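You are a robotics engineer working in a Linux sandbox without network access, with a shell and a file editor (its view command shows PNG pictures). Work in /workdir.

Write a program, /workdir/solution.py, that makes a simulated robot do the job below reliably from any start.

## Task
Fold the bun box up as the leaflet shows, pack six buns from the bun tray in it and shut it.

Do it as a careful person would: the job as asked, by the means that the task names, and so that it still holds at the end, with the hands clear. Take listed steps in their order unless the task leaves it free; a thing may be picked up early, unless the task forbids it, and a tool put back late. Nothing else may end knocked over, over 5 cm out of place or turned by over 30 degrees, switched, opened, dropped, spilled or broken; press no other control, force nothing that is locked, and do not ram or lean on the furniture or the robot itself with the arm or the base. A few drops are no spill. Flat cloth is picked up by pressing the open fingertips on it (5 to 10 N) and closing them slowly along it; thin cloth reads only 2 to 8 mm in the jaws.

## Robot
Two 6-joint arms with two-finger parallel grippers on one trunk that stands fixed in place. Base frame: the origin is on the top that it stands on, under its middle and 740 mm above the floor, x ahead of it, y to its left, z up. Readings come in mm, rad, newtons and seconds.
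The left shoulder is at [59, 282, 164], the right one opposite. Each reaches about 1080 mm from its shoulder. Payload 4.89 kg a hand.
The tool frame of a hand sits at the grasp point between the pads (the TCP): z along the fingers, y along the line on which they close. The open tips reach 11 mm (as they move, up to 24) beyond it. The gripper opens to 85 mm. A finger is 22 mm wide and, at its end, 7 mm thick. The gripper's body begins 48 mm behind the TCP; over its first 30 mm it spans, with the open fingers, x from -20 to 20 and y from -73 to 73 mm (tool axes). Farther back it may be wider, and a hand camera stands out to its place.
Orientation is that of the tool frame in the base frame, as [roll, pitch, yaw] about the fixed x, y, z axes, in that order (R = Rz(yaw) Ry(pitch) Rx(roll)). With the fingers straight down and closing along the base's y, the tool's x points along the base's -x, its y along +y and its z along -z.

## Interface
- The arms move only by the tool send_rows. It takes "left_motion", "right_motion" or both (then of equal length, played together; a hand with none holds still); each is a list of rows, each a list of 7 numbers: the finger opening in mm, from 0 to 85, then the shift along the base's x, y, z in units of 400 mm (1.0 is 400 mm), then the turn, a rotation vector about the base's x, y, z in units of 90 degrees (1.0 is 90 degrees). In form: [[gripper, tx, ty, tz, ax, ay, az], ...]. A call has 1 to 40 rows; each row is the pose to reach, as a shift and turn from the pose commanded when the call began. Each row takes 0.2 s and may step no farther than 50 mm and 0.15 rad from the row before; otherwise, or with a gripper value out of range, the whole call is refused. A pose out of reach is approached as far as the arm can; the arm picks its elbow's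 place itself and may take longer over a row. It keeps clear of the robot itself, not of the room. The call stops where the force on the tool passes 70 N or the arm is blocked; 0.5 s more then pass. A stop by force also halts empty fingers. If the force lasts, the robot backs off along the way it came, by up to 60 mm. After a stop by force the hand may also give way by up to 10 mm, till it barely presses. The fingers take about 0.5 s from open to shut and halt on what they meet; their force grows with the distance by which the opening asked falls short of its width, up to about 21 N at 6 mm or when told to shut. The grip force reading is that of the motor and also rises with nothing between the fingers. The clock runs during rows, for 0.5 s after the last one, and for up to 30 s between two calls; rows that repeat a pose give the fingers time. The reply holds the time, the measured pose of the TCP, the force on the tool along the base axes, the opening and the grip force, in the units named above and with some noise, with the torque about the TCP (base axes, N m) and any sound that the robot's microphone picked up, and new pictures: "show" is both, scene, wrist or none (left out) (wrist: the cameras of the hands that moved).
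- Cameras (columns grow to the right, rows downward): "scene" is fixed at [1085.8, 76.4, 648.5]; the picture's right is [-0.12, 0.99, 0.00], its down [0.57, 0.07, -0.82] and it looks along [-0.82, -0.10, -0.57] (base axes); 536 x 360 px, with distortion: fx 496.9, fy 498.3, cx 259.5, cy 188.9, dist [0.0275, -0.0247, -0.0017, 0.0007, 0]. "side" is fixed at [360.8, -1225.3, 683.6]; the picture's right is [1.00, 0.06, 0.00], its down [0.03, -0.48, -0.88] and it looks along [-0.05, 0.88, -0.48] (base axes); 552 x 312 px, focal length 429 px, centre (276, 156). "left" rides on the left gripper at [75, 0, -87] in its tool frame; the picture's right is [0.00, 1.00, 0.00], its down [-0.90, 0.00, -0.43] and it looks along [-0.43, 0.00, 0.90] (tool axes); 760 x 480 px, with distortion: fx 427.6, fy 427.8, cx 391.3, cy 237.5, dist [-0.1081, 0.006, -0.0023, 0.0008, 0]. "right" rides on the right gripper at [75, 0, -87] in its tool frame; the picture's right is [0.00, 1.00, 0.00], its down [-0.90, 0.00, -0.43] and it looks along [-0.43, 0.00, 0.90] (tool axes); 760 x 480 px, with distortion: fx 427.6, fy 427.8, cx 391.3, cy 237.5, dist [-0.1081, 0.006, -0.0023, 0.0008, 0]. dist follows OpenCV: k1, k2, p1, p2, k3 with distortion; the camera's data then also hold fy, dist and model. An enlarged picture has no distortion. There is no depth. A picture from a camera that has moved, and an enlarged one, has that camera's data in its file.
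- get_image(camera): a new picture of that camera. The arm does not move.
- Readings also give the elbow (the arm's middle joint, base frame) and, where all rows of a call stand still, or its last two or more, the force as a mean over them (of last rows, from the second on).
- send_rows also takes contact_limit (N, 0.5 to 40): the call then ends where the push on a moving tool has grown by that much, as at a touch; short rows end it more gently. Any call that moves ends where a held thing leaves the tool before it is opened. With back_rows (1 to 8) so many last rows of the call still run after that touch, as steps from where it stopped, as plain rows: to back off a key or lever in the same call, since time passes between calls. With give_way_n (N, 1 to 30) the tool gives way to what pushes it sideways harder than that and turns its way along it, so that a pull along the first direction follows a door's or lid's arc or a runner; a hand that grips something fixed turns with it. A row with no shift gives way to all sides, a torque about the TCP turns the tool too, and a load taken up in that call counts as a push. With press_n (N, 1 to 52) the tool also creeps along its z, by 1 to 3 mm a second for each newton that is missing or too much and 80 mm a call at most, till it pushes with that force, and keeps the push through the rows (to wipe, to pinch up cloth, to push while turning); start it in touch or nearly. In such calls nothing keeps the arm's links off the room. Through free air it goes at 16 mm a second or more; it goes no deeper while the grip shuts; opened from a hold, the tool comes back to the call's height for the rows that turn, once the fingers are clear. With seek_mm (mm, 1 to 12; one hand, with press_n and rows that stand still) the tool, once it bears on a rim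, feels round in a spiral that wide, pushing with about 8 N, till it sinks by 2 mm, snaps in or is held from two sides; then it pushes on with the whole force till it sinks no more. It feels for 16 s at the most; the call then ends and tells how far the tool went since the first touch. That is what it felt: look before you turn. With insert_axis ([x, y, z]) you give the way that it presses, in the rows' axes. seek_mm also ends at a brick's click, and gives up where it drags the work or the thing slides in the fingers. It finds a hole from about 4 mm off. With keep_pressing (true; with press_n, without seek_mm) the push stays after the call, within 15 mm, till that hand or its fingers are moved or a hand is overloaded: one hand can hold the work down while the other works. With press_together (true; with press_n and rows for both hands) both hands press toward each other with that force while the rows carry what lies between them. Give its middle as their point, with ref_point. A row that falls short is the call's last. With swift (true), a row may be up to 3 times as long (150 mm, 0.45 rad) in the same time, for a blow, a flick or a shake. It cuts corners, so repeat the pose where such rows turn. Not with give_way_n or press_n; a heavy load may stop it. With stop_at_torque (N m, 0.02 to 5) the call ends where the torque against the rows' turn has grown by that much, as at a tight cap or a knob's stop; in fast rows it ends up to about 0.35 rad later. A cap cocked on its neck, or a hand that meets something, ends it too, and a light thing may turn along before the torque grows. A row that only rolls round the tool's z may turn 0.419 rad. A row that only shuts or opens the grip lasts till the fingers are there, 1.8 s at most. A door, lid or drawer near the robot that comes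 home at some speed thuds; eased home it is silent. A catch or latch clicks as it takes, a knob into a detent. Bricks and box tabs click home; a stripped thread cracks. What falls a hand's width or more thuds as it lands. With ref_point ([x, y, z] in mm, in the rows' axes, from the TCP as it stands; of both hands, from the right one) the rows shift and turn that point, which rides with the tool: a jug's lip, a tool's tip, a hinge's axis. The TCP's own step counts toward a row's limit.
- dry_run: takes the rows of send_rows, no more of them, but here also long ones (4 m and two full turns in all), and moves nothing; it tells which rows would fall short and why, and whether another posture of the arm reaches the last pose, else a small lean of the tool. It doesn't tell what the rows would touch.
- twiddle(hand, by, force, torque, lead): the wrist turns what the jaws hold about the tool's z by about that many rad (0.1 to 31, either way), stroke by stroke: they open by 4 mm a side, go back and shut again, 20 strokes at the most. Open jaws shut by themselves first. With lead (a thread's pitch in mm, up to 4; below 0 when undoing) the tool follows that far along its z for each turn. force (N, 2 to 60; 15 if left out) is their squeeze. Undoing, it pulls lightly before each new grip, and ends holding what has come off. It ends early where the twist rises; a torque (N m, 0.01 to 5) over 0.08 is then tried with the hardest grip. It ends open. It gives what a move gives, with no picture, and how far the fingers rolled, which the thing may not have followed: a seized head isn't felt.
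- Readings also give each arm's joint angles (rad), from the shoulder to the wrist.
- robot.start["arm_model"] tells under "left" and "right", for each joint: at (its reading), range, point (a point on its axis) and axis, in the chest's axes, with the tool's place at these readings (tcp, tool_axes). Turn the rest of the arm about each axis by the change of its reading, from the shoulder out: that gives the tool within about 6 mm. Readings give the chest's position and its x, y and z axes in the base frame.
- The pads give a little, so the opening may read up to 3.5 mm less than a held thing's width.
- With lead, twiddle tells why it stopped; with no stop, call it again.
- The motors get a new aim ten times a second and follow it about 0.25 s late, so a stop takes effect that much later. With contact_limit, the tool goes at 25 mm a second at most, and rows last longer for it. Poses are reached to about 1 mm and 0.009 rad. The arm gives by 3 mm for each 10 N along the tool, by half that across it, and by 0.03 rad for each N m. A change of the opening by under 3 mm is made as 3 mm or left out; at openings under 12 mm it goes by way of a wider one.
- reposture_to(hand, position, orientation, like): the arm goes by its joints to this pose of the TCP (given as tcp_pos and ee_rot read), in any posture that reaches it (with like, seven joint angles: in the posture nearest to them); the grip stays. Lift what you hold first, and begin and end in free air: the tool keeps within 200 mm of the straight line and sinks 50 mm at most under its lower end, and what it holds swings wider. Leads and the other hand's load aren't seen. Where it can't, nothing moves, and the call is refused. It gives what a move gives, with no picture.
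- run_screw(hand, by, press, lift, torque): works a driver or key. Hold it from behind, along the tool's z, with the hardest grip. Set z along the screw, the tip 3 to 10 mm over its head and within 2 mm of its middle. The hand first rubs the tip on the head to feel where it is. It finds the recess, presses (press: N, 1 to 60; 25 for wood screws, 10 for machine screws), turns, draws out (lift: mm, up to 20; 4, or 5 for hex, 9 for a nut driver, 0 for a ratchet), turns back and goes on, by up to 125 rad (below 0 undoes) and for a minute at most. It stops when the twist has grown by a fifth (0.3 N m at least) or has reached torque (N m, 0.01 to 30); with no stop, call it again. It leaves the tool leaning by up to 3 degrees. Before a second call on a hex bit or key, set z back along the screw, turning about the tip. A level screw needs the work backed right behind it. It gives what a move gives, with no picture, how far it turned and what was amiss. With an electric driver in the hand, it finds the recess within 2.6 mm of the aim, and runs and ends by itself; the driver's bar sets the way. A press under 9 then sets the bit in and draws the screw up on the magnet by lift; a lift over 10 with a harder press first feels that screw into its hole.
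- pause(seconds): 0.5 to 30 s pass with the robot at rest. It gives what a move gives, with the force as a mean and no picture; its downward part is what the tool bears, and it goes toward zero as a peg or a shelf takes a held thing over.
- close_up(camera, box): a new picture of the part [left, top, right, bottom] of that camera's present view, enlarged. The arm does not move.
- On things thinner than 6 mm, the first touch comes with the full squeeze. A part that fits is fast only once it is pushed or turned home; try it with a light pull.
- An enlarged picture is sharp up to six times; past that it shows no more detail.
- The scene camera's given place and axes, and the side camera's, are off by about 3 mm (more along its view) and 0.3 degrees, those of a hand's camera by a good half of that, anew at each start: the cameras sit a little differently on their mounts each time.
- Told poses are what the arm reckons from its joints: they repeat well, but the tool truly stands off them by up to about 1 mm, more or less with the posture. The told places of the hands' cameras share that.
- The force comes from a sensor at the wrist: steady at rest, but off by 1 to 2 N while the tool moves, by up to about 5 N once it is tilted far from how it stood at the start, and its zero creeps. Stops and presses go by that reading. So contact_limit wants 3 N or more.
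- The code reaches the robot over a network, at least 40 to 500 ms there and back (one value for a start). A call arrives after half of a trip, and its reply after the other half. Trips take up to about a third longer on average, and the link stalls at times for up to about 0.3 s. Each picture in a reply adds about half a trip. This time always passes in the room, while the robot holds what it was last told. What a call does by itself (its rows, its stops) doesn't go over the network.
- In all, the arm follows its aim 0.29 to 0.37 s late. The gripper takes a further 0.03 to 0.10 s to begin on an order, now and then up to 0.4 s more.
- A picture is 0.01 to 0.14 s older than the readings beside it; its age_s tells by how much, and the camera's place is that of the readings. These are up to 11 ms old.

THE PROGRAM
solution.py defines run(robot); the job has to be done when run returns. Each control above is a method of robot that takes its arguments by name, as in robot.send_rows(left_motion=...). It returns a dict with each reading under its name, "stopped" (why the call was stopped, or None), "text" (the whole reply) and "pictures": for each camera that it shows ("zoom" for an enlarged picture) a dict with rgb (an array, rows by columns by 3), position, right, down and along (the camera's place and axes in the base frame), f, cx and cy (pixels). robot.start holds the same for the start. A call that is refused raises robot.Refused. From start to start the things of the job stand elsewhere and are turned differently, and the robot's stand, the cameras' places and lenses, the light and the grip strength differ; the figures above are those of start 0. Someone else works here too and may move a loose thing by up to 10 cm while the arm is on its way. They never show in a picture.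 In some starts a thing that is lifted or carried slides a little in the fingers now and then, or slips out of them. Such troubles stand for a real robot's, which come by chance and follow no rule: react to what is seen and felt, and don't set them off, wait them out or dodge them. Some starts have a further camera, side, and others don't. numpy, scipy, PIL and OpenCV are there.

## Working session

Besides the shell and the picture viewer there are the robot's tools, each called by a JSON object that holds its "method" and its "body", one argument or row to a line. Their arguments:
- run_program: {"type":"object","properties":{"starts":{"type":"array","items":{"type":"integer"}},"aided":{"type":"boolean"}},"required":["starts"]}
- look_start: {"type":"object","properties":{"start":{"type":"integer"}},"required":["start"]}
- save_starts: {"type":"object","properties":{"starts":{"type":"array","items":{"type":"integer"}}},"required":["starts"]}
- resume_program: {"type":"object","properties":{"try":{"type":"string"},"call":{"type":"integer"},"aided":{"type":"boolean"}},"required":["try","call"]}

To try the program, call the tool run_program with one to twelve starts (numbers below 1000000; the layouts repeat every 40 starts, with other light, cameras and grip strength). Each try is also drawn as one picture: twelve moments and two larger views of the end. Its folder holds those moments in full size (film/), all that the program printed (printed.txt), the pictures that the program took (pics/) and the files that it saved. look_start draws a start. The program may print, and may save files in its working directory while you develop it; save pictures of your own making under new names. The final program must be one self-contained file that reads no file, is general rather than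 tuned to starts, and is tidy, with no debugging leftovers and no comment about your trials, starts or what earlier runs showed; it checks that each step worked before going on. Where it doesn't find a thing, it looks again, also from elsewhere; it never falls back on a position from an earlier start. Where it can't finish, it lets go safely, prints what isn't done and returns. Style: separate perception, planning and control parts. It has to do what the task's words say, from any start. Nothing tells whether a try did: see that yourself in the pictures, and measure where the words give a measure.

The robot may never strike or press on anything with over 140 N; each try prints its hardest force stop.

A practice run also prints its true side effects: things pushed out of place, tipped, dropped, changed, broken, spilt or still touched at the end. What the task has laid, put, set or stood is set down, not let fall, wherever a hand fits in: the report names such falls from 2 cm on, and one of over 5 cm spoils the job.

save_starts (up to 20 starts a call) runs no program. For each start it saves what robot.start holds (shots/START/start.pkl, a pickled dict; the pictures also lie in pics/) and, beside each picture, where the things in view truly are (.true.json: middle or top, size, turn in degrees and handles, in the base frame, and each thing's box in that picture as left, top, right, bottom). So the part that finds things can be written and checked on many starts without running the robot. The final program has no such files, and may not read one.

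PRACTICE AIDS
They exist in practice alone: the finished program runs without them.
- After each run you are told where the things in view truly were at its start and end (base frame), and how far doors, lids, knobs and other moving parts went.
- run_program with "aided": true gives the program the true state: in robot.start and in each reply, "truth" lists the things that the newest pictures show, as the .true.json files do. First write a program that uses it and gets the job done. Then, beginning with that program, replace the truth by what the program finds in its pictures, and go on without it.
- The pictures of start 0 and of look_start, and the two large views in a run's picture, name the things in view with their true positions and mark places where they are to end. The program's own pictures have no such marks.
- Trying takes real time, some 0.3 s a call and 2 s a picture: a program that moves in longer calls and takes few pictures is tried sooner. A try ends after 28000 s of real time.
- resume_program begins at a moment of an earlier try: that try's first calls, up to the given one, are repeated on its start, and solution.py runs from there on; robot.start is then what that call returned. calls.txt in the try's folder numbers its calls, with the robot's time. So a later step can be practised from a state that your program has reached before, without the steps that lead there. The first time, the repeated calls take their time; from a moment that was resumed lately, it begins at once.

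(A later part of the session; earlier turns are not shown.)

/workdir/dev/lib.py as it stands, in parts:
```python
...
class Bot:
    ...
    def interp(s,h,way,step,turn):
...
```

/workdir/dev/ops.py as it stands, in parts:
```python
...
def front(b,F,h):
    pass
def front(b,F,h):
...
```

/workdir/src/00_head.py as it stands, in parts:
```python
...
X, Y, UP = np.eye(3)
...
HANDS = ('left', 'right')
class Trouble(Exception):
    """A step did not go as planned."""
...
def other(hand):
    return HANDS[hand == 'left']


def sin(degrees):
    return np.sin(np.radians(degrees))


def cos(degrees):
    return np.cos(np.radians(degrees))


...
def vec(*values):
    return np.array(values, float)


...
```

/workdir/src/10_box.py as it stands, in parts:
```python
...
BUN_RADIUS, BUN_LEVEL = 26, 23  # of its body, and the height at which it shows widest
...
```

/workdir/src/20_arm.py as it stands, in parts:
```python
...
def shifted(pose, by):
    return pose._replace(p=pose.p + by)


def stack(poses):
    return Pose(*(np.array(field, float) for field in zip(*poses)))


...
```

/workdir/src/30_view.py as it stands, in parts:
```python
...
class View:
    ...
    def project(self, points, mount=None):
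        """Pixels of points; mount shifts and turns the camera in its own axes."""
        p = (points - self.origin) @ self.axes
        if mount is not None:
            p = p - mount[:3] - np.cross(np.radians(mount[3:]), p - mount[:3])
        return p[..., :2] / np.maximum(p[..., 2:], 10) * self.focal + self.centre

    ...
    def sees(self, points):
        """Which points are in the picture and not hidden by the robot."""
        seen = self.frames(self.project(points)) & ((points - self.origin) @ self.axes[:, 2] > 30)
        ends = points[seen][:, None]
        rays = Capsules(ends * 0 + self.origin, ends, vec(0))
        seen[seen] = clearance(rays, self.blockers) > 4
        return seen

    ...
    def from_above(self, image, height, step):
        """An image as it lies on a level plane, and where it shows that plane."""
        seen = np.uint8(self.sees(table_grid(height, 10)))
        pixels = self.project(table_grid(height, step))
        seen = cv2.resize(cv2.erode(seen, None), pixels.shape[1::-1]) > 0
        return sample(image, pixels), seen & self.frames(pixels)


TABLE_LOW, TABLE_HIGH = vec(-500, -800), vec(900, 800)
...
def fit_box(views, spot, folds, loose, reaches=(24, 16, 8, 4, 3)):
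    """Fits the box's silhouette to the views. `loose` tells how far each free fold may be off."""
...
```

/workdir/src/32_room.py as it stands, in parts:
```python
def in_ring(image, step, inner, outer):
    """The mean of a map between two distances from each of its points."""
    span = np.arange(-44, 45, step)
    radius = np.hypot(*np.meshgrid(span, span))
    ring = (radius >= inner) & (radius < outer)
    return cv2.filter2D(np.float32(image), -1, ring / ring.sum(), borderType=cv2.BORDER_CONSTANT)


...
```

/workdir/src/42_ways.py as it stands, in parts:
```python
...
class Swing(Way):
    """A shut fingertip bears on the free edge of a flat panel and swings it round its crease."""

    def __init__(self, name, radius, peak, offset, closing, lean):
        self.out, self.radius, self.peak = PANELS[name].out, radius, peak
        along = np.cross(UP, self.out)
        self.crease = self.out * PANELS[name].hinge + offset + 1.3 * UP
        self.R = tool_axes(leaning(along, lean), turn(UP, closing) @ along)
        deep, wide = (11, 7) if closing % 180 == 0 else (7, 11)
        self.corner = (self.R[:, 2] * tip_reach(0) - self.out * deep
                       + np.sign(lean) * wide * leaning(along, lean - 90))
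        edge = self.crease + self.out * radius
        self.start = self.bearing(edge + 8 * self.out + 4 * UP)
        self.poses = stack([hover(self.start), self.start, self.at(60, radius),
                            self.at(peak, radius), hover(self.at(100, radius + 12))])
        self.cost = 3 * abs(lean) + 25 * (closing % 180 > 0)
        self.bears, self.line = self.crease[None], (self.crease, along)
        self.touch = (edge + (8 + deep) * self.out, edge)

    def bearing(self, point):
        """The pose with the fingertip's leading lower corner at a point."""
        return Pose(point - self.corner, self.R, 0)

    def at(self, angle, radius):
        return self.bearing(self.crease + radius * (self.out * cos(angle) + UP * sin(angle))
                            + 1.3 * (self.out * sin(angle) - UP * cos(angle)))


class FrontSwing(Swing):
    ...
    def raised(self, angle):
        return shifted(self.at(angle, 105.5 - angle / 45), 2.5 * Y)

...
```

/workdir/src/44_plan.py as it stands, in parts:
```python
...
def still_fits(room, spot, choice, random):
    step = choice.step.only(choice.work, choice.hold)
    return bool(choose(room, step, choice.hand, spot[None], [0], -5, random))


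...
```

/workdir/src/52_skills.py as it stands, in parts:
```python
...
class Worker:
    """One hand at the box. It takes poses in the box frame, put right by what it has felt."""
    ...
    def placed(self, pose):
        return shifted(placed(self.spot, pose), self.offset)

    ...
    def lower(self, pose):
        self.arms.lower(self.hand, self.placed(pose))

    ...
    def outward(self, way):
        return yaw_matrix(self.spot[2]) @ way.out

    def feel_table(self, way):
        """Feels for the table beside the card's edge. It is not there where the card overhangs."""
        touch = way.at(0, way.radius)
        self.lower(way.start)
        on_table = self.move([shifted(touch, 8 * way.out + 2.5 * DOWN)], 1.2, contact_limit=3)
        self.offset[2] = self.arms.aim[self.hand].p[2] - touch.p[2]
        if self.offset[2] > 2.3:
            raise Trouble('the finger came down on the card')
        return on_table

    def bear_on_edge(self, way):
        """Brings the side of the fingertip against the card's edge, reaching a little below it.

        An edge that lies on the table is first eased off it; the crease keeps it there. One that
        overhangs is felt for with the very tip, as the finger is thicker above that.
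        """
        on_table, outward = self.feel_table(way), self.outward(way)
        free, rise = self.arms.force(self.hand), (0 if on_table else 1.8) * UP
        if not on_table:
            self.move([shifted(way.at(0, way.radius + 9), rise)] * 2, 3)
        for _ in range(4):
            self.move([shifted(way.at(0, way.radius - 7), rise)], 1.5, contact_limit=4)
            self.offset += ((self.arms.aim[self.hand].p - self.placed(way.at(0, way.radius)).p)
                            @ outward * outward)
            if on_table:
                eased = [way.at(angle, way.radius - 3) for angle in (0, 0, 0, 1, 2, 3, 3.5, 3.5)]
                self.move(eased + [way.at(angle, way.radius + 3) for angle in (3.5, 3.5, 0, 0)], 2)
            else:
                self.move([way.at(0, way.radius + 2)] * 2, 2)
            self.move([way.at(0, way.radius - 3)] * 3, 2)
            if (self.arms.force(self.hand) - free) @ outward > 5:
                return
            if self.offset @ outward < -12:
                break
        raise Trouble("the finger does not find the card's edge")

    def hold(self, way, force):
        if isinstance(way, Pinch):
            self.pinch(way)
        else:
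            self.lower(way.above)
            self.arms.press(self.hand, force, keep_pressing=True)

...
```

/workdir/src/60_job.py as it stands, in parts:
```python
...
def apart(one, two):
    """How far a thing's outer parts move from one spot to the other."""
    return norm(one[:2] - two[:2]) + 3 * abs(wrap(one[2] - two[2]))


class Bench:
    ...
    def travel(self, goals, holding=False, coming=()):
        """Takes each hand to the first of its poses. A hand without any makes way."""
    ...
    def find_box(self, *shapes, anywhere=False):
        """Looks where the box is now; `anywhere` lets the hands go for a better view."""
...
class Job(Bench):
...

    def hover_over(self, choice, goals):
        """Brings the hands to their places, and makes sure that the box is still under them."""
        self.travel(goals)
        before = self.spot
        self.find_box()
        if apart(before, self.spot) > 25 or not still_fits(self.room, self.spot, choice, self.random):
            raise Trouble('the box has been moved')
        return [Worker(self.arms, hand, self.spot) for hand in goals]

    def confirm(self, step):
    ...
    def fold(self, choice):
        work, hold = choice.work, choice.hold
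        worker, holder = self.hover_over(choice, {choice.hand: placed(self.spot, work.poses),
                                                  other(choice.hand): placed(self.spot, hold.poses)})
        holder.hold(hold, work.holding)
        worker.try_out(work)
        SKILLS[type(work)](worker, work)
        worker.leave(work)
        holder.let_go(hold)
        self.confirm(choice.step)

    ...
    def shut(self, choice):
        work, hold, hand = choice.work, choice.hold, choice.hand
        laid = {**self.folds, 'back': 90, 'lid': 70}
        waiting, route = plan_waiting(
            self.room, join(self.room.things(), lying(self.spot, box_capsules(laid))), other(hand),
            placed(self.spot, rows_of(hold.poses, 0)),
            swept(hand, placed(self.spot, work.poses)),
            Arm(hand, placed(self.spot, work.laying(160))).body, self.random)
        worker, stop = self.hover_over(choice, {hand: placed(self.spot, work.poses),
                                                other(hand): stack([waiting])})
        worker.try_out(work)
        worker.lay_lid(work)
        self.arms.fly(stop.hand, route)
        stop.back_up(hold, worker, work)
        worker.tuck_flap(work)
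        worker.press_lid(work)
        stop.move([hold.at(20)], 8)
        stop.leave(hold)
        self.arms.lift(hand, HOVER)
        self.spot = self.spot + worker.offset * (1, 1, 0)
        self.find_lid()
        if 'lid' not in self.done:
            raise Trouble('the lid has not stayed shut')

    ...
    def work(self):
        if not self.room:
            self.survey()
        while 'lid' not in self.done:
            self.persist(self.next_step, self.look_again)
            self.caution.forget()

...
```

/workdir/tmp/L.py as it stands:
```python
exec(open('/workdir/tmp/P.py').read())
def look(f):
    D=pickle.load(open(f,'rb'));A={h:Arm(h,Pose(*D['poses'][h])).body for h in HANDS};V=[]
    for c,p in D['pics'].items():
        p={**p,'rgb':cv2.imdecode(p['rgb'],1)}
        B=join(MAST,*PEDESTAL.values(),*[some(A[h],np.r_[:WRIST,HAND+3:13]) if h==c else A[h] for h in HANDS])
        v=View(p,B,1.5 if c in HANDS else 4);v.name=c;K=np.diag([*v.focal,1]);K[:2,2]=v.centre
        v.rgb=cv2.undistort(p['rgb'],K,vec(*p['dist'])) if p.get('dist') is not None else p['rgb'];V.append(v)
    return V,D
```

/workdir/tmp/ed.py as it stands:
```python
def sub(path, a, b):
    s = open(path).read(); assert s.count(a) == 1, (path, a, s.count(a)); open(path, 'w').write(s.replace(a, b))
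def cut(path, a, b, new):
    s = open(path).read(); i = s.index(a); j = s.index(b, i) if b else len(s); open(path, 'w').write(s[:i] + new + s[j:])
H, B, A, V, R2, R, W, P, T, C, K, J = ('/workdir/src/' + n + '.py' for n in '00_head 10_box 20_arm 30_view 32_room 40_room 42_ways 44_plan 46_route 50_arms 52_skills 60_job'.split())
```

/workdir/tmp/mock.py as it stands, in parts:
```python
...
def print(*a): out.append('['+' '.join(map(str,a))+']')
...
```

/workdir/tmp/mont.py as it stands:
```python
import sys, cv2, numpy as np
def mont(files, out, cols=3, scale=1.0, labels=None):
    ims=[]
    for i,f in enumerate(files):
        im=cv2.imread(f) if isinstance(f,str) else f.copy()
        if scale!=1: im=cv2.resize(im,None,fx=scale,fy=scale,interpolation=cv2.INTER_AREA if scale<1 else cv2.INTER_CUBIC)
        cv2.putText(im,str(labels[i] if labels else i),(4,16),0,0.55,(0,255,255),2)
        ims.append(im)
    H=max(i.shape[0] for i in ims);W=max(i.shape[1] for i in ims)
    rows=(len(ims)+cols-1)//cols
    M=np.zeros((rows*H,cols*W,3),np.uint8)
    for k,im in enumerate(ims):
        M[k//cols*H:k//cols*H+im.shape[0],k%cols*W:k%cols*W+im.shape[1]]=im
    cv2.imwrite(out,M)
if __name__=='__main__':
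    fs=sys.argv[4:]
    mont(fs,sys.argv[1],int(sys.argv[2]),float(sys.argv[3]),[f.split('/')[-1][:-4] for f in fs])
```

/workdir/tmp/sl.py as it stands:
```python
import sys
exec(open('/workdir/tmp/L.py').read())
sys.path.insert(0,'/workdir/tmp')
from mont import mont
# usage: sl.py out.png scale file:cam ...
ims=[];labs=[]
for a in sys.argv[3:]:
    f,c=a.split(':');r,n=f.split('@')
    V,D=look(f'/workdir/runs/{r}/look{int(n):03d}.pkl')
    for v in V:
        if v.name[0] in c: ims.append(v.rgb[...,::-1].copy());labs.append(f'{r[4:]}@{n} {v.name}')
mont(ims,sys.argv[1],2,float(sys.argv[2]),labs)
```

```bash
cd /workdir && cat tmp/P.py | head -20; cat > tmp/ff.py <<'E'
exec(open('/workdir/tmp/L.py').read())
import glob,sys,re
def go(run,n):
    V,D=look(f'/workdir/runs/{run}/look{n:03d}.pkl')
    f0=fit_box(V,D['spot'],D['folds'],{k:3 for k in D['folds']})
    f=fit_box(V,D['spot'],{**D['folds'],'front':0.01},{**{k:3 for k in D['folds']},'front':10})
    print(run,n,'flat',f0.spot.round(1),round(f0.share,2),'free',f.spot.round(1),round(f.share,2),'front %.1f'%f.folds['front'])
for n in range(35,48): go('065_start361',n)
for d in sorted(glob.glob('/workdir/runs/065_*')):
    L=open(d+'/log.txt').read()
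    m=re.search(r'PLAN front.*?look(\d+) fit',L,re.S)
    go(d.split('/')[-1],int(m[1]))
E
python3 tmp/ff.py
```

```text
import sys,pickle,glob,time,json
sys.path.insert(0,'/workdir/tmp')
def src(*fs):
    for f in fs: exec(compile(open(f).read(),f,'exec'),globals())
src(*[f for f in sorted(glob.glob('/workdir/src/*.py')) if f[13]<'5'])
np.set_printoptions(precision=1,suppress=True,linewidth=200)
from lay import layout
def pose_of(r,h): return Pose(vec(*r[h+'_tcp_pos']),Rotation.from_euler('xyz',r[h+'_ee_rot']).as_matrix(),max(0,r[h+'_finger_gap']))
def views_of(r,cams=('left','right','scene'),arms=None):
    A={h:Arm(h,pose_of(arms or r,h)).body for h in HANDS};V=[]
    for c,p in r['pictures'].items():
        if c not in cams: continue
        B=join(MAST,*PEDESTAL.values(),*[some(A[h],np.r_[:WRIST,HAND+3:13]) if h==c else A[h] for h in HANDS])
        v=View(p,B,1.5 if c in HANDS else 4);v.rgb=p['rgb'];v.name=c
        K=np.diag([*v.focal,1]);K[:2,2]=v.centre
        if p.get('dist') is not None: v.rgb=cv2.undistort(p['rgb'],K,vec(*p['dist']))
        V.append(v)
    return V
def surveys():
    for d in sorted(glob.glob('/workdir/runs/*/survey.pkl')):
065_start361 35 flat [ 208.8 -187.5  247. ] 0.9 free [ 209.3 -187.7  247. ] 0.9 front -0.7
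065_start361 36 flat [ 207.3 -187.1  247.1] 0.9 free [ 207.2 -187.3  247.1] 0.9 front 0.5
065_start361 37 flat [ 201.1 -185.4  247.3] 0.71 free [ 209.3 -188.8  247.2] 0.9 front 10.8
065_start361 38 flat [ 209.4 -189.3  246.9] 0.75 free [ 209.2 -189.3  246.9] 0.89 front 10.1
065_start361 39 flat [ 212.1 -191.   247.2] 0.7 free [ 211.9 -190.9  247.1] 0.9 front 11.7
065_start361 40 flat [ 212.7 -190.8  247.2] 0.72 free [ 211.4 -190.3  247.1] 0.82 front 11.2
065_start361 41 flat [ 206.5 -189.4  247.4] 0.71 free [ 214.4 -192.5  247.3] 0.88 front 11.0
065_start361 42 flat [ 215.4 -193.   247.2] 0.77 free [ 214.3 -193.1  246.9] 0.88 front 10.1
065_start361 43 flat [ 217.6 -195.7  247.2] 0.72 free [ 217.4 -195.7  247.1] 0.9 front 11.6
065_start361 44 flat [ 218.3 -195.4  247.2] 0.72 free [ 216.9 -194.9  247.1] 0.82 front 11.1
065_start361 45 flat [ 211.3 -193.6  247.3] 0.66 free [ 219.2 -196.8  247.1] 0.89 front 11.1
065_start361 46 flat [ 219.8 -197.2  247.1] 0.76 free [ 219.  -197.1  246.8] 0.88 front 10.2
065_start361 47 flat [ 221.4 -199.4  247.1] 0.7 free [ 221.2 -199.4  247.1] 0.9 front 11.8
065_start361 36 flat [ 207.3 -187.1  247.1] 0.9 free [ 207.2 -187.3  247.1] 0.9 front 0.5
065_start362 19 flat [ 450.3 -159.5   97. ] 0.89 free [ 450.4 -159.5   97.1] 0.88 front -0.7
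065_start366 19 flat [389.7 -68.   96.3] 0.92 free [389.7 -68.   96.3] 0.92 front 0.0
065_start377 21 flat [327.2 -52.7 103.3] 0.83 free [327.2 -52.8 103.4] 0.84 front -0.2
065_start378 21 flat [ 334.  -122.   123.2] 0.84 free [ 333.8 -122.3  123.3] 0.84 front 0.4
065_start382 21 flat [387.9 111.1 115.7] 0.83 free [387.9 111.  115.7] 0.85 front 0.4
065_start384 23 flat [ -91.3 -193.   -37.2] 0.9 free [ -91.4 -193.1  -37.4] 0.89 front -0.5
065_start387 21 flat [283.4 -61.1  48.4] 0.89 free [283.4 -61.1  48.4] 0.89 front -0.0
065_start389 21 flat [349.8 -98.5 123.8] 0.79 free [349.8 -98.5 123.8] 0.79 front -0.2
065_start394 33 flat [ -99.2 -182.4  -44.6] 0.86 free [ -99.2 -182.4  -44.6] 0.85 front -0.2
065_start395 21 flat [ 358.3 -100.5  119.2] 0.82 free [ 358.3 -100.5  119.2] 0.82 front -0.1
065_start396 19 flat [312.8 -36.2  97.6] 0.79 free [314.2 -35.7  97.4] 0.75 front -0.6
```

```bash
cd /workdir/tmp && python3 - <<'E'
from ed import *
sub(W,'''    """A shut fingertip bears on the free edge of a flat panel and swings it round its crease."""

''','''    """A shut fingertip bears on the free edge of a flat panel and swings it round its crease."""

    THICKER = 6.5  # the finger is so much thicker above its very tip
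    STEEP = 25  # a panel that stands ajar by more than this is pushed up without feeling for its edge
    ajar = 0  # an earlier try may have left the panel at an angle

''')
sub(W,'''    def at(self, angle, radius):
        return self.bearing(self.crease + radius * (self.out * cos(angle) + UP * sin(angle))
                            + 1.3 * (self.out * sin(angle) - UP * cos(angle)))
''','''    def early(self):
        """How much sooner the finger meets the edge because the panel stands ajar."""
        if self.radius * sin(self.ajar) < 6 or self.ajar > self.STEEP:
            return 0
        return self.THICKER - self.radius * (1 - cos(self.ajar))

    def at(self, angle, radius):
        return self.bearing(self.crease + radius * (self.out * cos(angle) + UP * sin(angle))
                            + 1.3 * (self.out * sin(angle) - UP * cos(angle))
                            + self.early() * max(0, 1 - angle / 16) * self.out)
''')
sub(W,'''        return shifted(self.at(angle, 105.5 - angle / 45), 2.5 * Y)''','''        return shifted(self.at(angle, 105.5 - np.interp(angle, (0, 12, 55, 90), (0, 1.3, 1.3, 2))), 2.5 * Y)''')
sub(K,'''        self.lower(way.start)
        on_table = self.move''','''        self.lower(shifted(way.start, max(way.early(), 0) * way.out))
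        on_table = self.move''')
sub(K,'''        on_table, outward = self.feel_table(way), self.outward(way)
''','''        on_table, outward = self.feel_table(way), self.outward(way)
        if way.ajar > way.STEEP:
            return
''')
sub(J,'''    def hover_over(self, choice, goals):
        """Brings the hands to their places, and makes sure that the box is still under them."""
        self.travel(goals)
        before = self.spot
        self.find_box()
        if apart(before, self.spot) > 25 or not still_fits(self.room, self.spot, choice, self.random):
            raise Trouble('the box has been moved')
        return [Worker(self.arms, hand, self.spot) for hand in goals]
''','''    def hover_over(self, choice, goals, shapes=()):
        """Brings the hands to their places, and makes sure that the box is still under them.

        Gives a worker for each hand, and the folds that the box shows.
        """
        self.travel(goals)
        before = self.spot
        fit = self.find_box(*shapes)[1]
        if apart(before, self.spot) > 25 or not still_fits(self.room, self.spot, choice, self.random):
            raise Trouble('the box has been moved')
        return *(Worker(self.arms, hand, self.spot) for hand in goals), fit.folds
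''')
sub(J,'''        work, hold = choice.work, choice.hold
        worker, holder = self.hover_over(choice, {choice.hand: placed(self.spot, work.poses),
                                                  other(choice.hand): placed(self.spot, hold.poses)})
        holder.hold''','''        work, hold, name = choice.work, choice.hold, choice.step.name
        again = type(work) in (Swing, FrontSwing) and any(name == step for step, _ in self.tried)
        worker, holder, folds = self.hover_over(
            choice, {choice.hand: placed(self.spot, work.poses), other(choice.hand): placed(self.spot, hold.poses)},
            [{**self.folds, name: angle} for angle in (0, 8, 16, 26, 38, 50) if again])
        work.ajar = folds.get(name, 0) * again
        holder.hold''')
sub(J,'''        worker, stop = self.hover_over(choice, {hand: placed(self.spot, work.poses),
                                                other(hand): stack([waiting])})''','''        worker, stop, _ = self.hover_over(choice, {hand: placed(self.spot, work.poses),
                                                   other(hand): stack([waiting])})''')
E
cd ..; python3 tmp/sl.py tmp/a.png 1 065_start394@72:lrs; ./lg 065_start394 575 720 'look|BUNS|Try|Giv|PLAN' | cut -c1-170 | head -50
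```

```text
578 look67 fit [-194.1 -176.1 115.1] share 0.87 sd 11.3 0.2s {}
580 travel r 15 [-37.5 -26.1 240.1] F [0.7,-1.0,0.1] g 84.7 0.0 
583 look68 fit [-198.9 -177. 114.8] share 0.87 sd 2.4 0.2s {}
585 travel r 3 [-36. -25.7 240.] F [-0.2,-1.3,0.5] g 84.7 0.1 
588 look69 fit [-198.8 -177.1 114.8] share 0.87 sd 2.4 0.2s {}
588 BUNS 5 of 0 [([-203.0,-117.0],[]),([-155.0,-223.0],[]),([-251.0,-139.0],[]),([-223.0,-191.0],[]),([-203.0,-243.0],[])]
590 travel l 10 [17.4 -578.3 240.3] F [0.4,-0.1,0.1] g 85.0 0.1 
593 BUNS 0 of 0 []
595 travel l 10 [209. -736.9 239.8] F [-0.1,-1.4,0.6] g 85.0 0.0 
598 BUNS 0 of 0 []
600 travel r 10 [-54.7 -272.4 239.6] F [-0.4,-0.9,0.3] g 84.7 0.1 
603 BUNS 0 of 0 []
605 travel r 11 [-76.1 -51. 240.1] F [-0.1,-0.8,0.4] g 84.7 0.1 
608 BUNS 5 of 0 [([-201.0,-117.0],[]),([-155.0,-221.0],[]),([-249.0,-139.0],[]),([-223.0,-191.0],[]),([-201.0,-243.0],[])]
608 Trying again: no bun is within reach.
613 look74 fit [-199.8 -177.3 115.] share 0.89 sd 2.5 0.4s {}
615 travel r 4 [-37.3 -25.3 240.] F [0.3,-0.9,0.0] g 84.7 0.0 
618 look75 fit [-198.7 -176.9 114.7] share 0.87 sd 2.4 0.2s {}
618 BUNS 5 of 0 [([-203.0,-117.0],[]),([-155.0,-221.0],[]),([-203.0,-243.0],[]),([-223.0,-191.0],[]),([-249.0,-139.0],[])]
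620 travel l 10 [16.6 -578.9 240.] F [0.8,0.2,0.7] g 85.0 0.1 
623 BUNS 0 of 0 []
625 travel l 10 [229. -695.4 239.5] F [0.5,-1.3,0.4] g 85.0 0.2 
628 BUNS 0 of 0 []
630 travel r 10 [-54.3 -272.1 240.5] F [-0.7,-0.9,0.0] g 84.7 0.0 
633 BUNS 0 of 0 []
635 travel r 10 [-120.6 -55.5 239.9] F [0.4,-0.6,0.1] g 84.7 0.1 
638 BUNS 5 of 0 [([-201.0,-119.0],[]),([-155.0,-223.0],[]),([-223.0,-191.0],[]),([-201.0,-243.0],[]),([-249.0,-141.0],[])]
638 Trying again: no bun is within reach.
643 look80 fit [-197.9 -177.9 114.8] share 0.90 sd 2.6 0.3s {}
645 travel r 5 [-45.1 -3.6 239.5] F [0.0,-1.2,0.5] g 84.7 0.0 
648 look81 fit [-197.9 -177.2 114.7] share 0.86 sd 2.5 0.3s {}
648 BUNS 5 of 0 [([-155.0,-223.0],[]),([-203.0,-117.0],[]),([-249.0,-141.0],[]),([-223.0,-191.0],[]),([-203.0,-243.0],[])]
650 travel l 16 [18.8 -577.3 240.2] F [0.0,-0.1,1.3] g 85.0 0.1 
653 BUNS 0 of 0 []
655 travel l 12 [249.1 -654.3 239.7] F [-0.3,-1.1,0.9] g 85.0 0.1 
658 BUNS 0 of 0 []
660 travel r 11 [-39.2 -254.9 240.5] F [-0.7,-1.0,0.5] g 84.7 0.1 
663 BUNS 0 of 0 []
665 travel r 10 [-161.5 -36.2 239.9] F [-0.2,-0.8,0.6] g 84.7 0.1 
668 BUNS 2 of 0 [([-155.0,-223.0],[]),([-203.0,-241.0],[])]
668 Trying again: no bun is within reach.
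673 look86 fit [-198.2 -178.2 114.9] share 0.90 sd 2.7 0.3s {}
675 travel r 7 [-44.5 -3.6 239.9] F [0.0,-1.4,0.3] g 84.7 0.1 
678 look87 fit [-197.9 -177.2 114.6] share 0.85 sd 2.5 0.3s {}
678 BUNS 5 of 0 [([-203.0,-117.0],[]),([-155.0,-223.0],[]),([-249.0,-141.0],[]),([-225.0,-191.0],[]),([-203.0,-243.0],[])]
680 travel l 12 [18.3 -577.8 240.3] F [0.1,-0.5,0.5] g 85.0 0.1 
683 BUNS 0 of 0 []
685 travel l 25 [268.4 -613.4 240.1] F [0.4,-0.2,0.8] g 85.0 0.0 
688 BUNS 0 of 0 []
690 travel r 10 [-40. -253.8 239.7] F [-0.9,-1.2,0.4] g 84.7 0.1 
```

View /workdir/tmp/a.png

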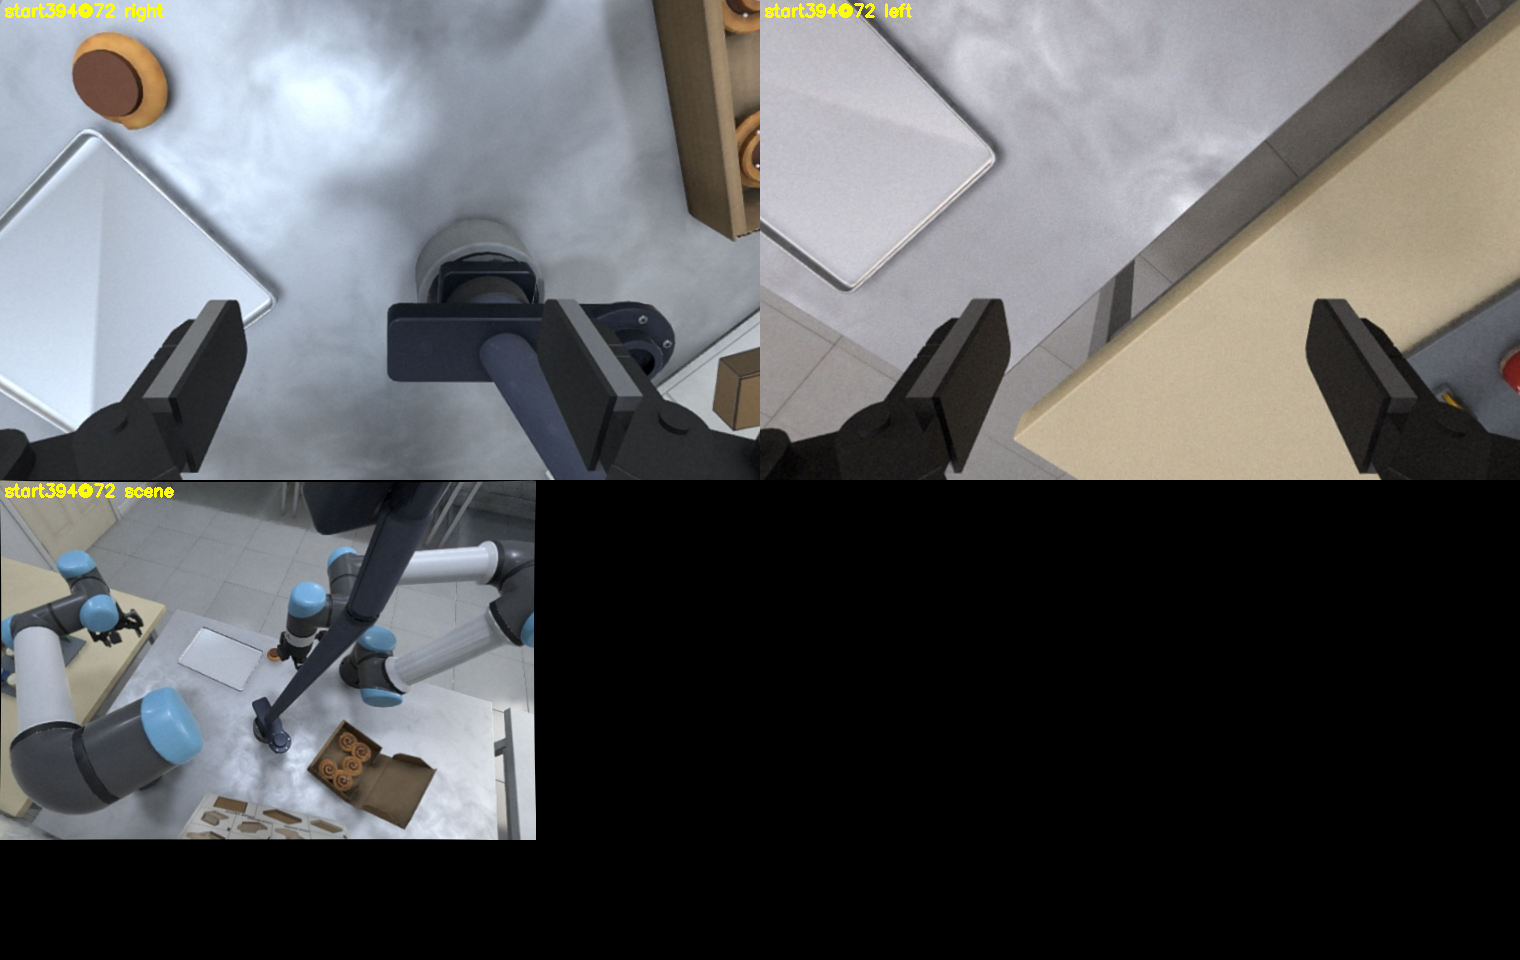

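```bash
cd /workdir && cat > tmp/ub.py <<'E'
exec(open('/workdir/tmp/L.py').read())
import glob
def sc(view):
    step=2
    brown, seen = view.from_above(view.brown, BUN_LEVEL, step)
    plain = cv2.morphologyEx(brown, cv2.MORPH_CLOSE, np.ones((5, 5)))
    crust = np.float32(np.clip(4 * (plain - 1.55), -1, 1) * seen)
    specks = np.clip(plain - brown - 0.2, 0, 0.5) * seen * (plain > 1.3)
    sugar = np.clip((in_ring(specks, step, 0, 20) - in_ring(specks, step, 22, 30)) / 0.08, -1, 1)
    disc = 0.8 * in_ring(crust, step, 18, 31) - 0.2 * in_ring(crust, step, 35, 42)
    return brown,seen,disc,cv2.GaussianBlur(sugar,(0,0),2)
ims=[]
for n in range(64,100):
    try: V,D=look(f'/workdir/runs/065_start394/look{n:03d}.pkl')
    except Exception: break
    for v in V:
        p=vec(262,-157,BUN_LEVEL)
        if v.sees(p[None])[0]:
            brown,seen,disc,sug=sc(v)
            i,j=np.int_((p[:2]-TABLE_LOW)/2)
            w=np.s_[i-25:i+25,j-25:j+25]
            a=np.unravel_index(disc[w].argmax(),(50,50))
            print(n,v.name,'px',v.project(p).round(),'disc %.2f sugar %.2f'%(disc[w][a],sug[w][a]),'at',TABLE_LOW+(vec(i-25+a[0],j-25+a[1])+.5)*2,'brown',brown[w][a[0],a[1]-16:a[1]+17:2].round(1))
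E
python3 tmp/ub.py; ./lg 065_start394 555 580 | cut -c1-190
```

```text
65 scene px [276. 173.] disc -0.42 sugar 0.00 at [ 213. -207.] brown []
67 right px [388. 232.] disc 0.67 sugar 0.00 at [ 259. -161.] brown [ 0.3  2.4  2.3  2.2  1.9  1.6  1.6  1.7  1.6  1.6  1.6  1.6  1.7  1.6  1.6  2.  -0. ]
67 scene px [276. 173.] disc 0.10 sugar 0.00 at [ 291. -203.] brown []
68 scene px [276. 173.] disc -0.01 sugar 0.00 at [ 267. -151.] brown [0.2 0.4 0.7 1.1 1.5 1.6 1.5 1.5 1.5 1.6 1.6 1.6 1.8 2.  1.8 1.4 0.8]
69 scene px [276. 173.] disc -0.01 sugar 0.00 at [ 267. -149.] brown [0.3 0.5 0.9 1.3 1.6 1.6 1.5 1.5 1.5 1.5 1.6 1.7 1.9 1.9 1.6 1.1 0.5]
70 scene px [276. 173.] disc -0.01 sugar 0.00 at [ 267. -149.] brown [0.3 0.5 0.9 1.3 1.5 1.5 1.5 1.5 1.5 1.5 1.6 1.7 1.9 1.9 1.6 1.1 0.6]
71 scene px [276. 173.] disc -0.01 sugar -0.00 at [ 267. -149.] brown [0.3 0.5 0.9 1.3 1.5 1.6 1.5 1.5 1.5 1.5 1.6 1.7 1.9 1.9 1.6 1.1 0.6]
72 right px [111.  83.] disc 0.60 sugar 0.02 at [ 255. -159.] brown [-0.   2.   2.2  2.   1.9  1.5  1.6  1.5  1.6  1.5  1.6  1.5  1.5  1.5  2.   2.1  1.1]
72 scene px [276. 173.] disc 0.07 sugar 0.00 at [ 257. -157.] brown [-0.1 -0.1 -0.1  0.   0.2  0.2  0.4  0.7  1.1  1.3  1.5  1.7  1.8  2.   2.1  1.9  1.7]
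73 scene px [276. 173.] disc -0.01 sugar 0.00 at [ 267. -149.] brown [0.3 0.5 0.9 1.3 1.5 1.5 1.5 1.5 1.5 1.5 1.5 1.7 1.9 1.9 1.6 1.1 0.6]
74 scene px [276. 173.] disc -0.02 sugar 0.00 at [ 267. -149.] brown [0.3 0.5 0.9 1.3 1.5 1.6 1.5 1.5 1.5 1.5 1.5 1.6 1.8 1.9 1.6 1.1 0.5]
75 scene px [276. 173.] disc -0.02 sugar 0.00 at [ 267. -149.] brown [0.3 0.5 0.9 1.3 1.5 1.5 1.5 1.5 1.5 1.6 1.6 1.7 1.9 1.8 1.6 1.1 0.6]
76 scene px [276. 173.] disc -0.01 sugar -0.00 at [ 267. -149.] brown [0.3 0.5 0.9 1.3 1.6 1.5 1.5 1.5 1.5 1.5 1.6 1.7 1.9 1.9 1.6 1.1 0.5]
77 scene px [276. 173.] disc -0.01 sugar 0.00 at [ 267. -149.] brown [0.3 0.5 0.9 1.3 1.5 1.6 1.6 1.6 1.6 1.6 1.6 1.7 1.9 1.9 1.6 1.1 0.5]
78 right px [107.  83.] disc 0.61 sugar 0.01 at [ 255. -157.] brown [0.2 2.2 2.1 1.9 1.6 1.6 1.6 1.6 1.5 1.6 1.6 1.6 1.6 2.1 2.1 2.1 0.2]
78 scene px [276. 173.] disc 0.06 sugar 0.00 at [ 233. -199.] brown []
79 scene px [276. 173.] disc -0.01 sugar 0.00 at [ 267. -151.] brown [0.2 0.4 0.7 1.1 1.4 1.5 1.5 1.5 1.5 1.5 1.5 1.6 1.8 2.  1.8 1.4 0.8]
80 scene px [276. 173.] disc -0.01 sugar -0.00 at [ 267. -149.] brown [0.3 0.5 0.9 1.3 1.5 1.5 1.5 1.4 1.5 1.5 1.6 1.7 1.9 1.9 1.6 1.1 0.6]
81 scene px [276. 173.] disc -0.01 sugar 0.00 at [ 267. -151.] brown [0.2 0.4 0.7 1.1 1.4 1.5 1.5 1.5 1.5 1.6 1.6 1.6 1.8 1.9 1.8 1.4 0.8]
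82 scene px [276. 173.] disc -0.00 sugar 0.00 at [ 267. -149.] brown [0.3 0.5 0.9 1.3 1.6 1.6 1.5 1.5 1.5 1.5 1.5 1.7 1.9 1.9 1.6 1.1 0.5]
83 scene px [276. 173.] disc -0.00 sugar 0.00 at [ 267. -149.] brown [0.3 0.5 0.9 1.3 1.6 1.6 1.5 1.5 1.5 1.5 1.6 1.7 1.9 1.9 1.6 1.1 0.6]
84 right px [125. 229.] disc 0.68 sugar 0.01 at [ 253. -157.] brown [0.5 2.2 2.1 2.  1.7 1.6 1.6 1.6 1.5 1.6 1.5 1.6 1.7 1.9 2.  2.  0.1]
84 scene px [276. 173.] disc 0.04 sugar 0.00 at [ 239. -207.] brown []
85 scene px [276. 173.] disc -0.01 sugar 0.00 at [ 267. -149.] brown [0.3 0.5 0.9 1.3 1.6 1.5 1.5 1.6 1.5 1.6 1.6 1.7 1.9 1.9 1.6 1.1 0.5]
86 scene px [276. 173.] disc -0.00 sugar 0.00 at [ 267. -149.] brown [0.3 0.5 0.9 1.3 1.6 1.6 1.5 1.5 1.5 1.5 1.5 1.7 1.9 1.9 1.6 1.1 0.5]
87 scene px [276. 173.] disc -0.01 sugar 0.00 at [ 267. -149.] brown [0.3 0.5 0.9 1.3 1.6 1.6 1.5 1.5 1.5 1.5 1.5 1.7 1.9 1.9 1.6 1.1 0.6]
88 scene px [276. 173.] disc -0.01 sugar 0.00 at [ 267. -151.] brown [0.2 0.4 0.7 1.1 1.5 1.5 1.5 1.5 1.5 1.5 1.5 1.6 1.8 1.9 1.8 1.4 0.8]
89 scene px [276. 173.] disc -0.01 sugar 0.00 at [ 267. -149.] brown [0.3 0.5 0.9 1.3 1.5 1.5 1.5 1.5 1.5 1.5 1.5 1.7 1.9 1.9 1.6 1.1 0.6]
90 right px [125. 228.] disc 0.68 sugar 0.01 at [ 253. -157.] brown [0.5 2.2 2.1 2.  1.8 1.5 1.6 1.6 1.6 1.6 1.6 1.6 1.7 1.9 2.1 2.  0.1]
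90 scene px [276. 173.] disc -0.02 sugar 0.00 at [ 213. -207.] brown []
91 scene px [276. 173.] disc -0.01 sugar 0.00 at [ 267. -149.] brown [0.3 0.5 0.9 1.3 1.5 1.5 1.5 1.5 1.5 1.5 1.5 1.6 1.9 1.9 1.6 1.1 0.6]
92 scene px [276. 173.] disc -0.02 sugar 0.00 at [ 267. -151.] brown [0.2 0.4 0.7 1.  1.4 1.5 1.5 1.5 1.5 1.5 1.5 1.6 1.8 2.  1.8 1.4 0.8]
93 scene px [276. 173.] disc -0.01 sugar -0.00 at [ 267. -149.] brown [0.3 0.5 0.9 1.3 1.6 1.5 1.5 1.5 1.5 1.6 1.6 1.7 1.9 1.9 1.6 1.1 0.6]
94 scene px [276. 173.] disc -0.01 sugar 0.00 at [ 267. -149.] brown [0.3 0.6 0.9 1.3 1.5 1.5 1.5 1.5 1.5 1.5 1.6 1.7 1.9 1.9 1.6 1.1 0.6]
95 scene px [276. 173.] disc -0.00 sugar 0.00 at [ 267. -149.] brown [0.3 0.5 0.9 1.3 1.5 1.5 1.5 1.5 1.5 1.5 1.5 1.7 1.9 1.9 1.6 1.1 0.6]
96 right px [125. 229.] disc 0.66 sugar 0.02 at [ 253. -159.] brown [0.  2.  2.1 2.  2.2 1.6 1.5 1.5 1.5 1.6 1.6 1.5 1.4 2.4 2.1 2.  0.9]
96 scene px [276. 173.] disc -0.02 sugar 0.00 at [ 213. -207.] brown []
97 scene px [276. 173.] disc -0.01 sugar 0.00 at [ 267. -149.] brown [0.3 0.5 0.9 1.3 1.5 1.5 1.5 1.5 1.5 1.5 1.5 1.7 1.9 1.9 1.6 1.1 0.5]
98 scene px [276. 173.] disc -0.01 sugar 0.00 at [ 267. -149.] brown [0.3 0.5 0.9 1.3 1.5 1.5 1.5 1.5 1.5 1.5 1.5 1.7 1.9 1.9 1.6 1.1 0.5]
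99 scene px [276. 173.] disc -0.01 sugar 0.00 at [ 267. -149.] brown [0.3 0.5 0.9 1.3 1.5 1.5 1.5 1.5 1.5 1.5 1.6 1.7 1.9 1.9 1.6 1.1 0.5]
555 grip r 3 [58.1 -23.4 34.3] F [-0.2,-1.1,0.9] g 56.7 0.3 
556 lift r 5 [58. -23.2 130.3] F [-0.2,-1.3,0.1] g 56.7 0.1 
556 PLAN bun right cost 20 lean 0 None [-197.7 -179.3 115.]
558 travel r 26 [-49.7 -682.3 124.7] F [-0.6,-1.9,0.6] g 70.0 0.1 
559 BUNS 1 of 0 [([441.0,59.0],[])]
560 lower r 5 [-53.4 -681. 58.2] F [0.2,-1.6,1.3] g 70.0 0.1 
561 ease_down r 13 [-53.5 -681.2 34.] F [0.1,-1.3,0.8] g 70.0 0.1 
562 grip r 3 [-53.5 -681.4 34.6] F [0.0,-1.2,2.3] g 47.6 1.8 
563 lift r 4 [-53.3 -681. 99.6] F [0.0,-1.2,-0.6] g 47.6 1.5 
565 travel r 25 [-184.5 -418.2 99.6] F [0.1,-1.2,0.4] g 46.9 0.1 r8: the held thing left the tool 
573 Trying again: the right hand: r8: the held thing left the tool; the commanded pose is now the measured one.
574 grip r 3 [-184.5 -418.2 99.7] F [0.1,-0.9,0.2] g 58.8 0.1 
575 lift r 3 [-184.6 -418.1 129.7] F [-0.2,-1.3,-0.4] g 58.8 0.0 
578 look67 fit [-194.1 -176.1 115.1] share 0.87 sd 11.3 0.2s {}
580 travel r 15 [-37.5 -26.1 240.1] F [0.7,-1.0,0.1] g 84.7 0.0 
```

```bash
cd /workdir && cat > tmp/ub2.py <<'E'
exec(open('/workdir/tmp/L.py').read())
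import glob,sys
def fb(view):
    step, buns = 2, []
    brown, seen = view.from_above(view.brown, BUN_LEVEL, step)
    plain = cv2.morphologyEx(brown, cv2.MORPH_CLOSE, np.ones((5, 5)))
    crust = np.float32(np.clip(4 * (plain - 1.55), -1, 1) * seen)
    specks = np.clip(plain - brown - 0.2, 0, 0.5) * seen * (plain > 1.3)
    sugar = np.clip((in_ring(specks, step, 0, 20) - in_ring(specks, step, 22, 30)) / 0.08, -1, 1)
    bare=in_ring((plain<0.5)&seen,step,35,42)
    while True:
        disc = 0.8 * in_ring(crust, step, 18, 31) - 0.2 * in_ring(crust, step, 35, 42)
        old = disc + 0.25 * cv2.GaussianBlur(sugar, (0, 0), 2)
        scores=old+0.2*bare
        i, j = np.unravel_index(scores.argmax(), scores.shape)
        if scores.max() < 0.5: return buns
        buns.append((*(TABLE_LOW + (vec(i, j) + 0.5) * step), old[i,j],scores[i,j]))
        cv2.circle(crust, (int(j), int(i)), BUN_RADIUS // step, -1, -1)
for d in sorted(glob.glob('/workdir/runs/065_*'))[int(sys.argv[1])::2]:
    out=[]
    for f in sorted(glob.glob(d+'/look*.pkl'))[4::2]:
        V,D=look(f)
        for v in V:
            if v.name in HANDS and v.axes[2,2]<-0.7:
                out+=[f'{f[-7:-4]}{v.name[0]}({b[0]:.0f},{b[1]:.0f}) {b[2]:.2f}/{b[3]:.2f}' for b in fb(v) if b[2]<0.7 and b[3]>0.62]
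    print(d[-3:],out,flush=True)
E
(python3 tmp/ub2.py 0 & python3 tmp/ub2.py 1; wait)
```

```text
361 []
362 ['033l(343,285) 0.60/0.68', '035r(391,185) 0.54/0.62', '049l(423,-55) 0.64/0.64', '057l(461,-175) 0.62/0.62', '059l(465,-85) 0.62/0.65', '059l(459,-143) 0.62/0.63']
Still running in the background as job /tmp/bash_jobs.1000/e79b6c7f01bc (pid 17666).
```

```bash
cd /workdir && top -bn1 | head -12; cat /tmp/bash_jobs.1000/e79b6c7f01bc/stdout
```

```text
top - 22:32:43 up 16:42,  0 users,  load average: 2.14, 1.90, 1.42
Tasks: 85 total, 3 running, 82 sleep, 0 d-sleep, 0 stopped, 0 zombie
%Cpu(s): 95.5 us,  4.5 sy,  0.0 ni,  0.0 id,  0.0 wa,  0.0 hi,  0.0 si,  0.0 st 
MiB Mem :   3984.7 total,   3180.9 free,    556.4 used,    500.6 buff/cache     
MiB Swap:      0.0 total,      0.0 free,      0.0 used.   3428.3 avail Mem 

  PID USER      PR  NI    VIRT    RES    SHR S  %CPU  %MEM     TIME+ COMMAND
17670 agent     20   0  593044 130896  53292 R 100.4   3.2   9:43.43 python3.13
17671 agent     20   0  594056 131692  53260 R 100.4   3.2   9:45.54 python3.13
17822 agent     20   0    8484   5580   3328 R   4.8   0.1   0:00.01 top
    1 root      10 -10   69892  16236  10036 S   0.0   0.4   6:02.31 process_a+
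    2 root      20   0       0      0      0 S   0.0   0.0   0:00.03 kthreadd
361 []
362 ['033l(343,285) 0.60/0.68', '035r(391,185) 0.54/0.62', '049l(423,-55) 0.64/0.64', '057l(461,-175) 0.62/0.62', '059l(465,-85) 0.62/0.65', '059l(459,-143) 0.62/0.63']
```

```bash
cd /workdir && kill -- -$(cat /tmp/bash_jobs.1000/e79b6c7f01bc/pid); sed -i 's/scores.max() < 0.5:/scores.max() < 0.62:/' tmp/ub2.py; (timeout 300 python3 tmp/ub2.py 0 & timeout 300 python3 tmp/ub2.py 1; wait) | cut -c1-420
```

```text
361 []
362 ['033l(343,285) 0.60/0.68', '035r(391,185) 0.54/0.62', '049l(423,-55) 0.64/0.64', '057l(461,-175) 0.62/0.62', '059l(465,-85) 0.62/0.65', '059l(459,-143) 0.62/0.63']
366 ['011l(177,139) 0.58/0.67', '025l(175,139) 0.53/0.63', '029l(265,167) 0.63/0.76', '029l(235,251) 0.61/0.70', '033l(231,249) 0.69/0.80', '037l(309,213) 0.69/0.79', '047l(397,-19) 0.68/0.68', '047l(369,-121) 0.63/0.63']
377 ['027l(203,141) 0.62/0.72', '033l(233,227) 0.59/0.68', '035l(143,253) 0.64/0.76', '039r(61,285) 0.67/0.77', '051l(381,-137) 0.66/0.69', '051l(349,-29) 0.63/0.63']
378 ['037l(289,315) 0.65/0.68']
382 ['031l(361,635) 0.61/0.70']
384 ['017r(705,731) 0.61/0.70', '017r(671,687) 0.55/0.65', '025r(317,165) 0.67/0.75', '025r(237,153) 0.58/0.65', '037l(349,93) 0.55/0.64']
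387 ['023l(-149,225) 0.70/0.76', '025l(365,135) 0.69/0.77', '031r(443,171) 0.62/0.67', '031r(327,215) 0.61/0.66', '053l(335,-123) 0.68/0.68', '053l(247,-67) 0.64/0.64', '053l(297,-163) 0.61/0.62']
389 ['035l(301,247) 0.64/0.73']
395 ['005l(239,109) 0.65/0.72']
394 ['007l(245,19) 0.63/0.76', '021r(651,753) 0.68/0.77', '021r(617,709) 0.63/0.72', '021r(447,63) 0.64/0.71', '021r(541,769) 0.56/0.64', '023r(659,763) 0.69/0.78', '023r(625,719) 0.66/0.75', '023r(447,63) 0.68/0.74', '023r(543,769) 0.56/0.64', '025r(647,753) 0.67/0.76', '025r(615,707) 0.61/0.71', '039r(371,1) 0.68/0.76', '045l(383,133) 0.55/0.63', '051r(313,71) 0.58/0.67', '067r(259,-161) 0.67/0.86', '091r(-203,-241
396 ['017l(101,163) 0.57/0.62', '057r(303,-99) 0.68/0.68', '059l(351,-31) 0.62/0.63', '059l(353,-87) 0.65/0.67']
```

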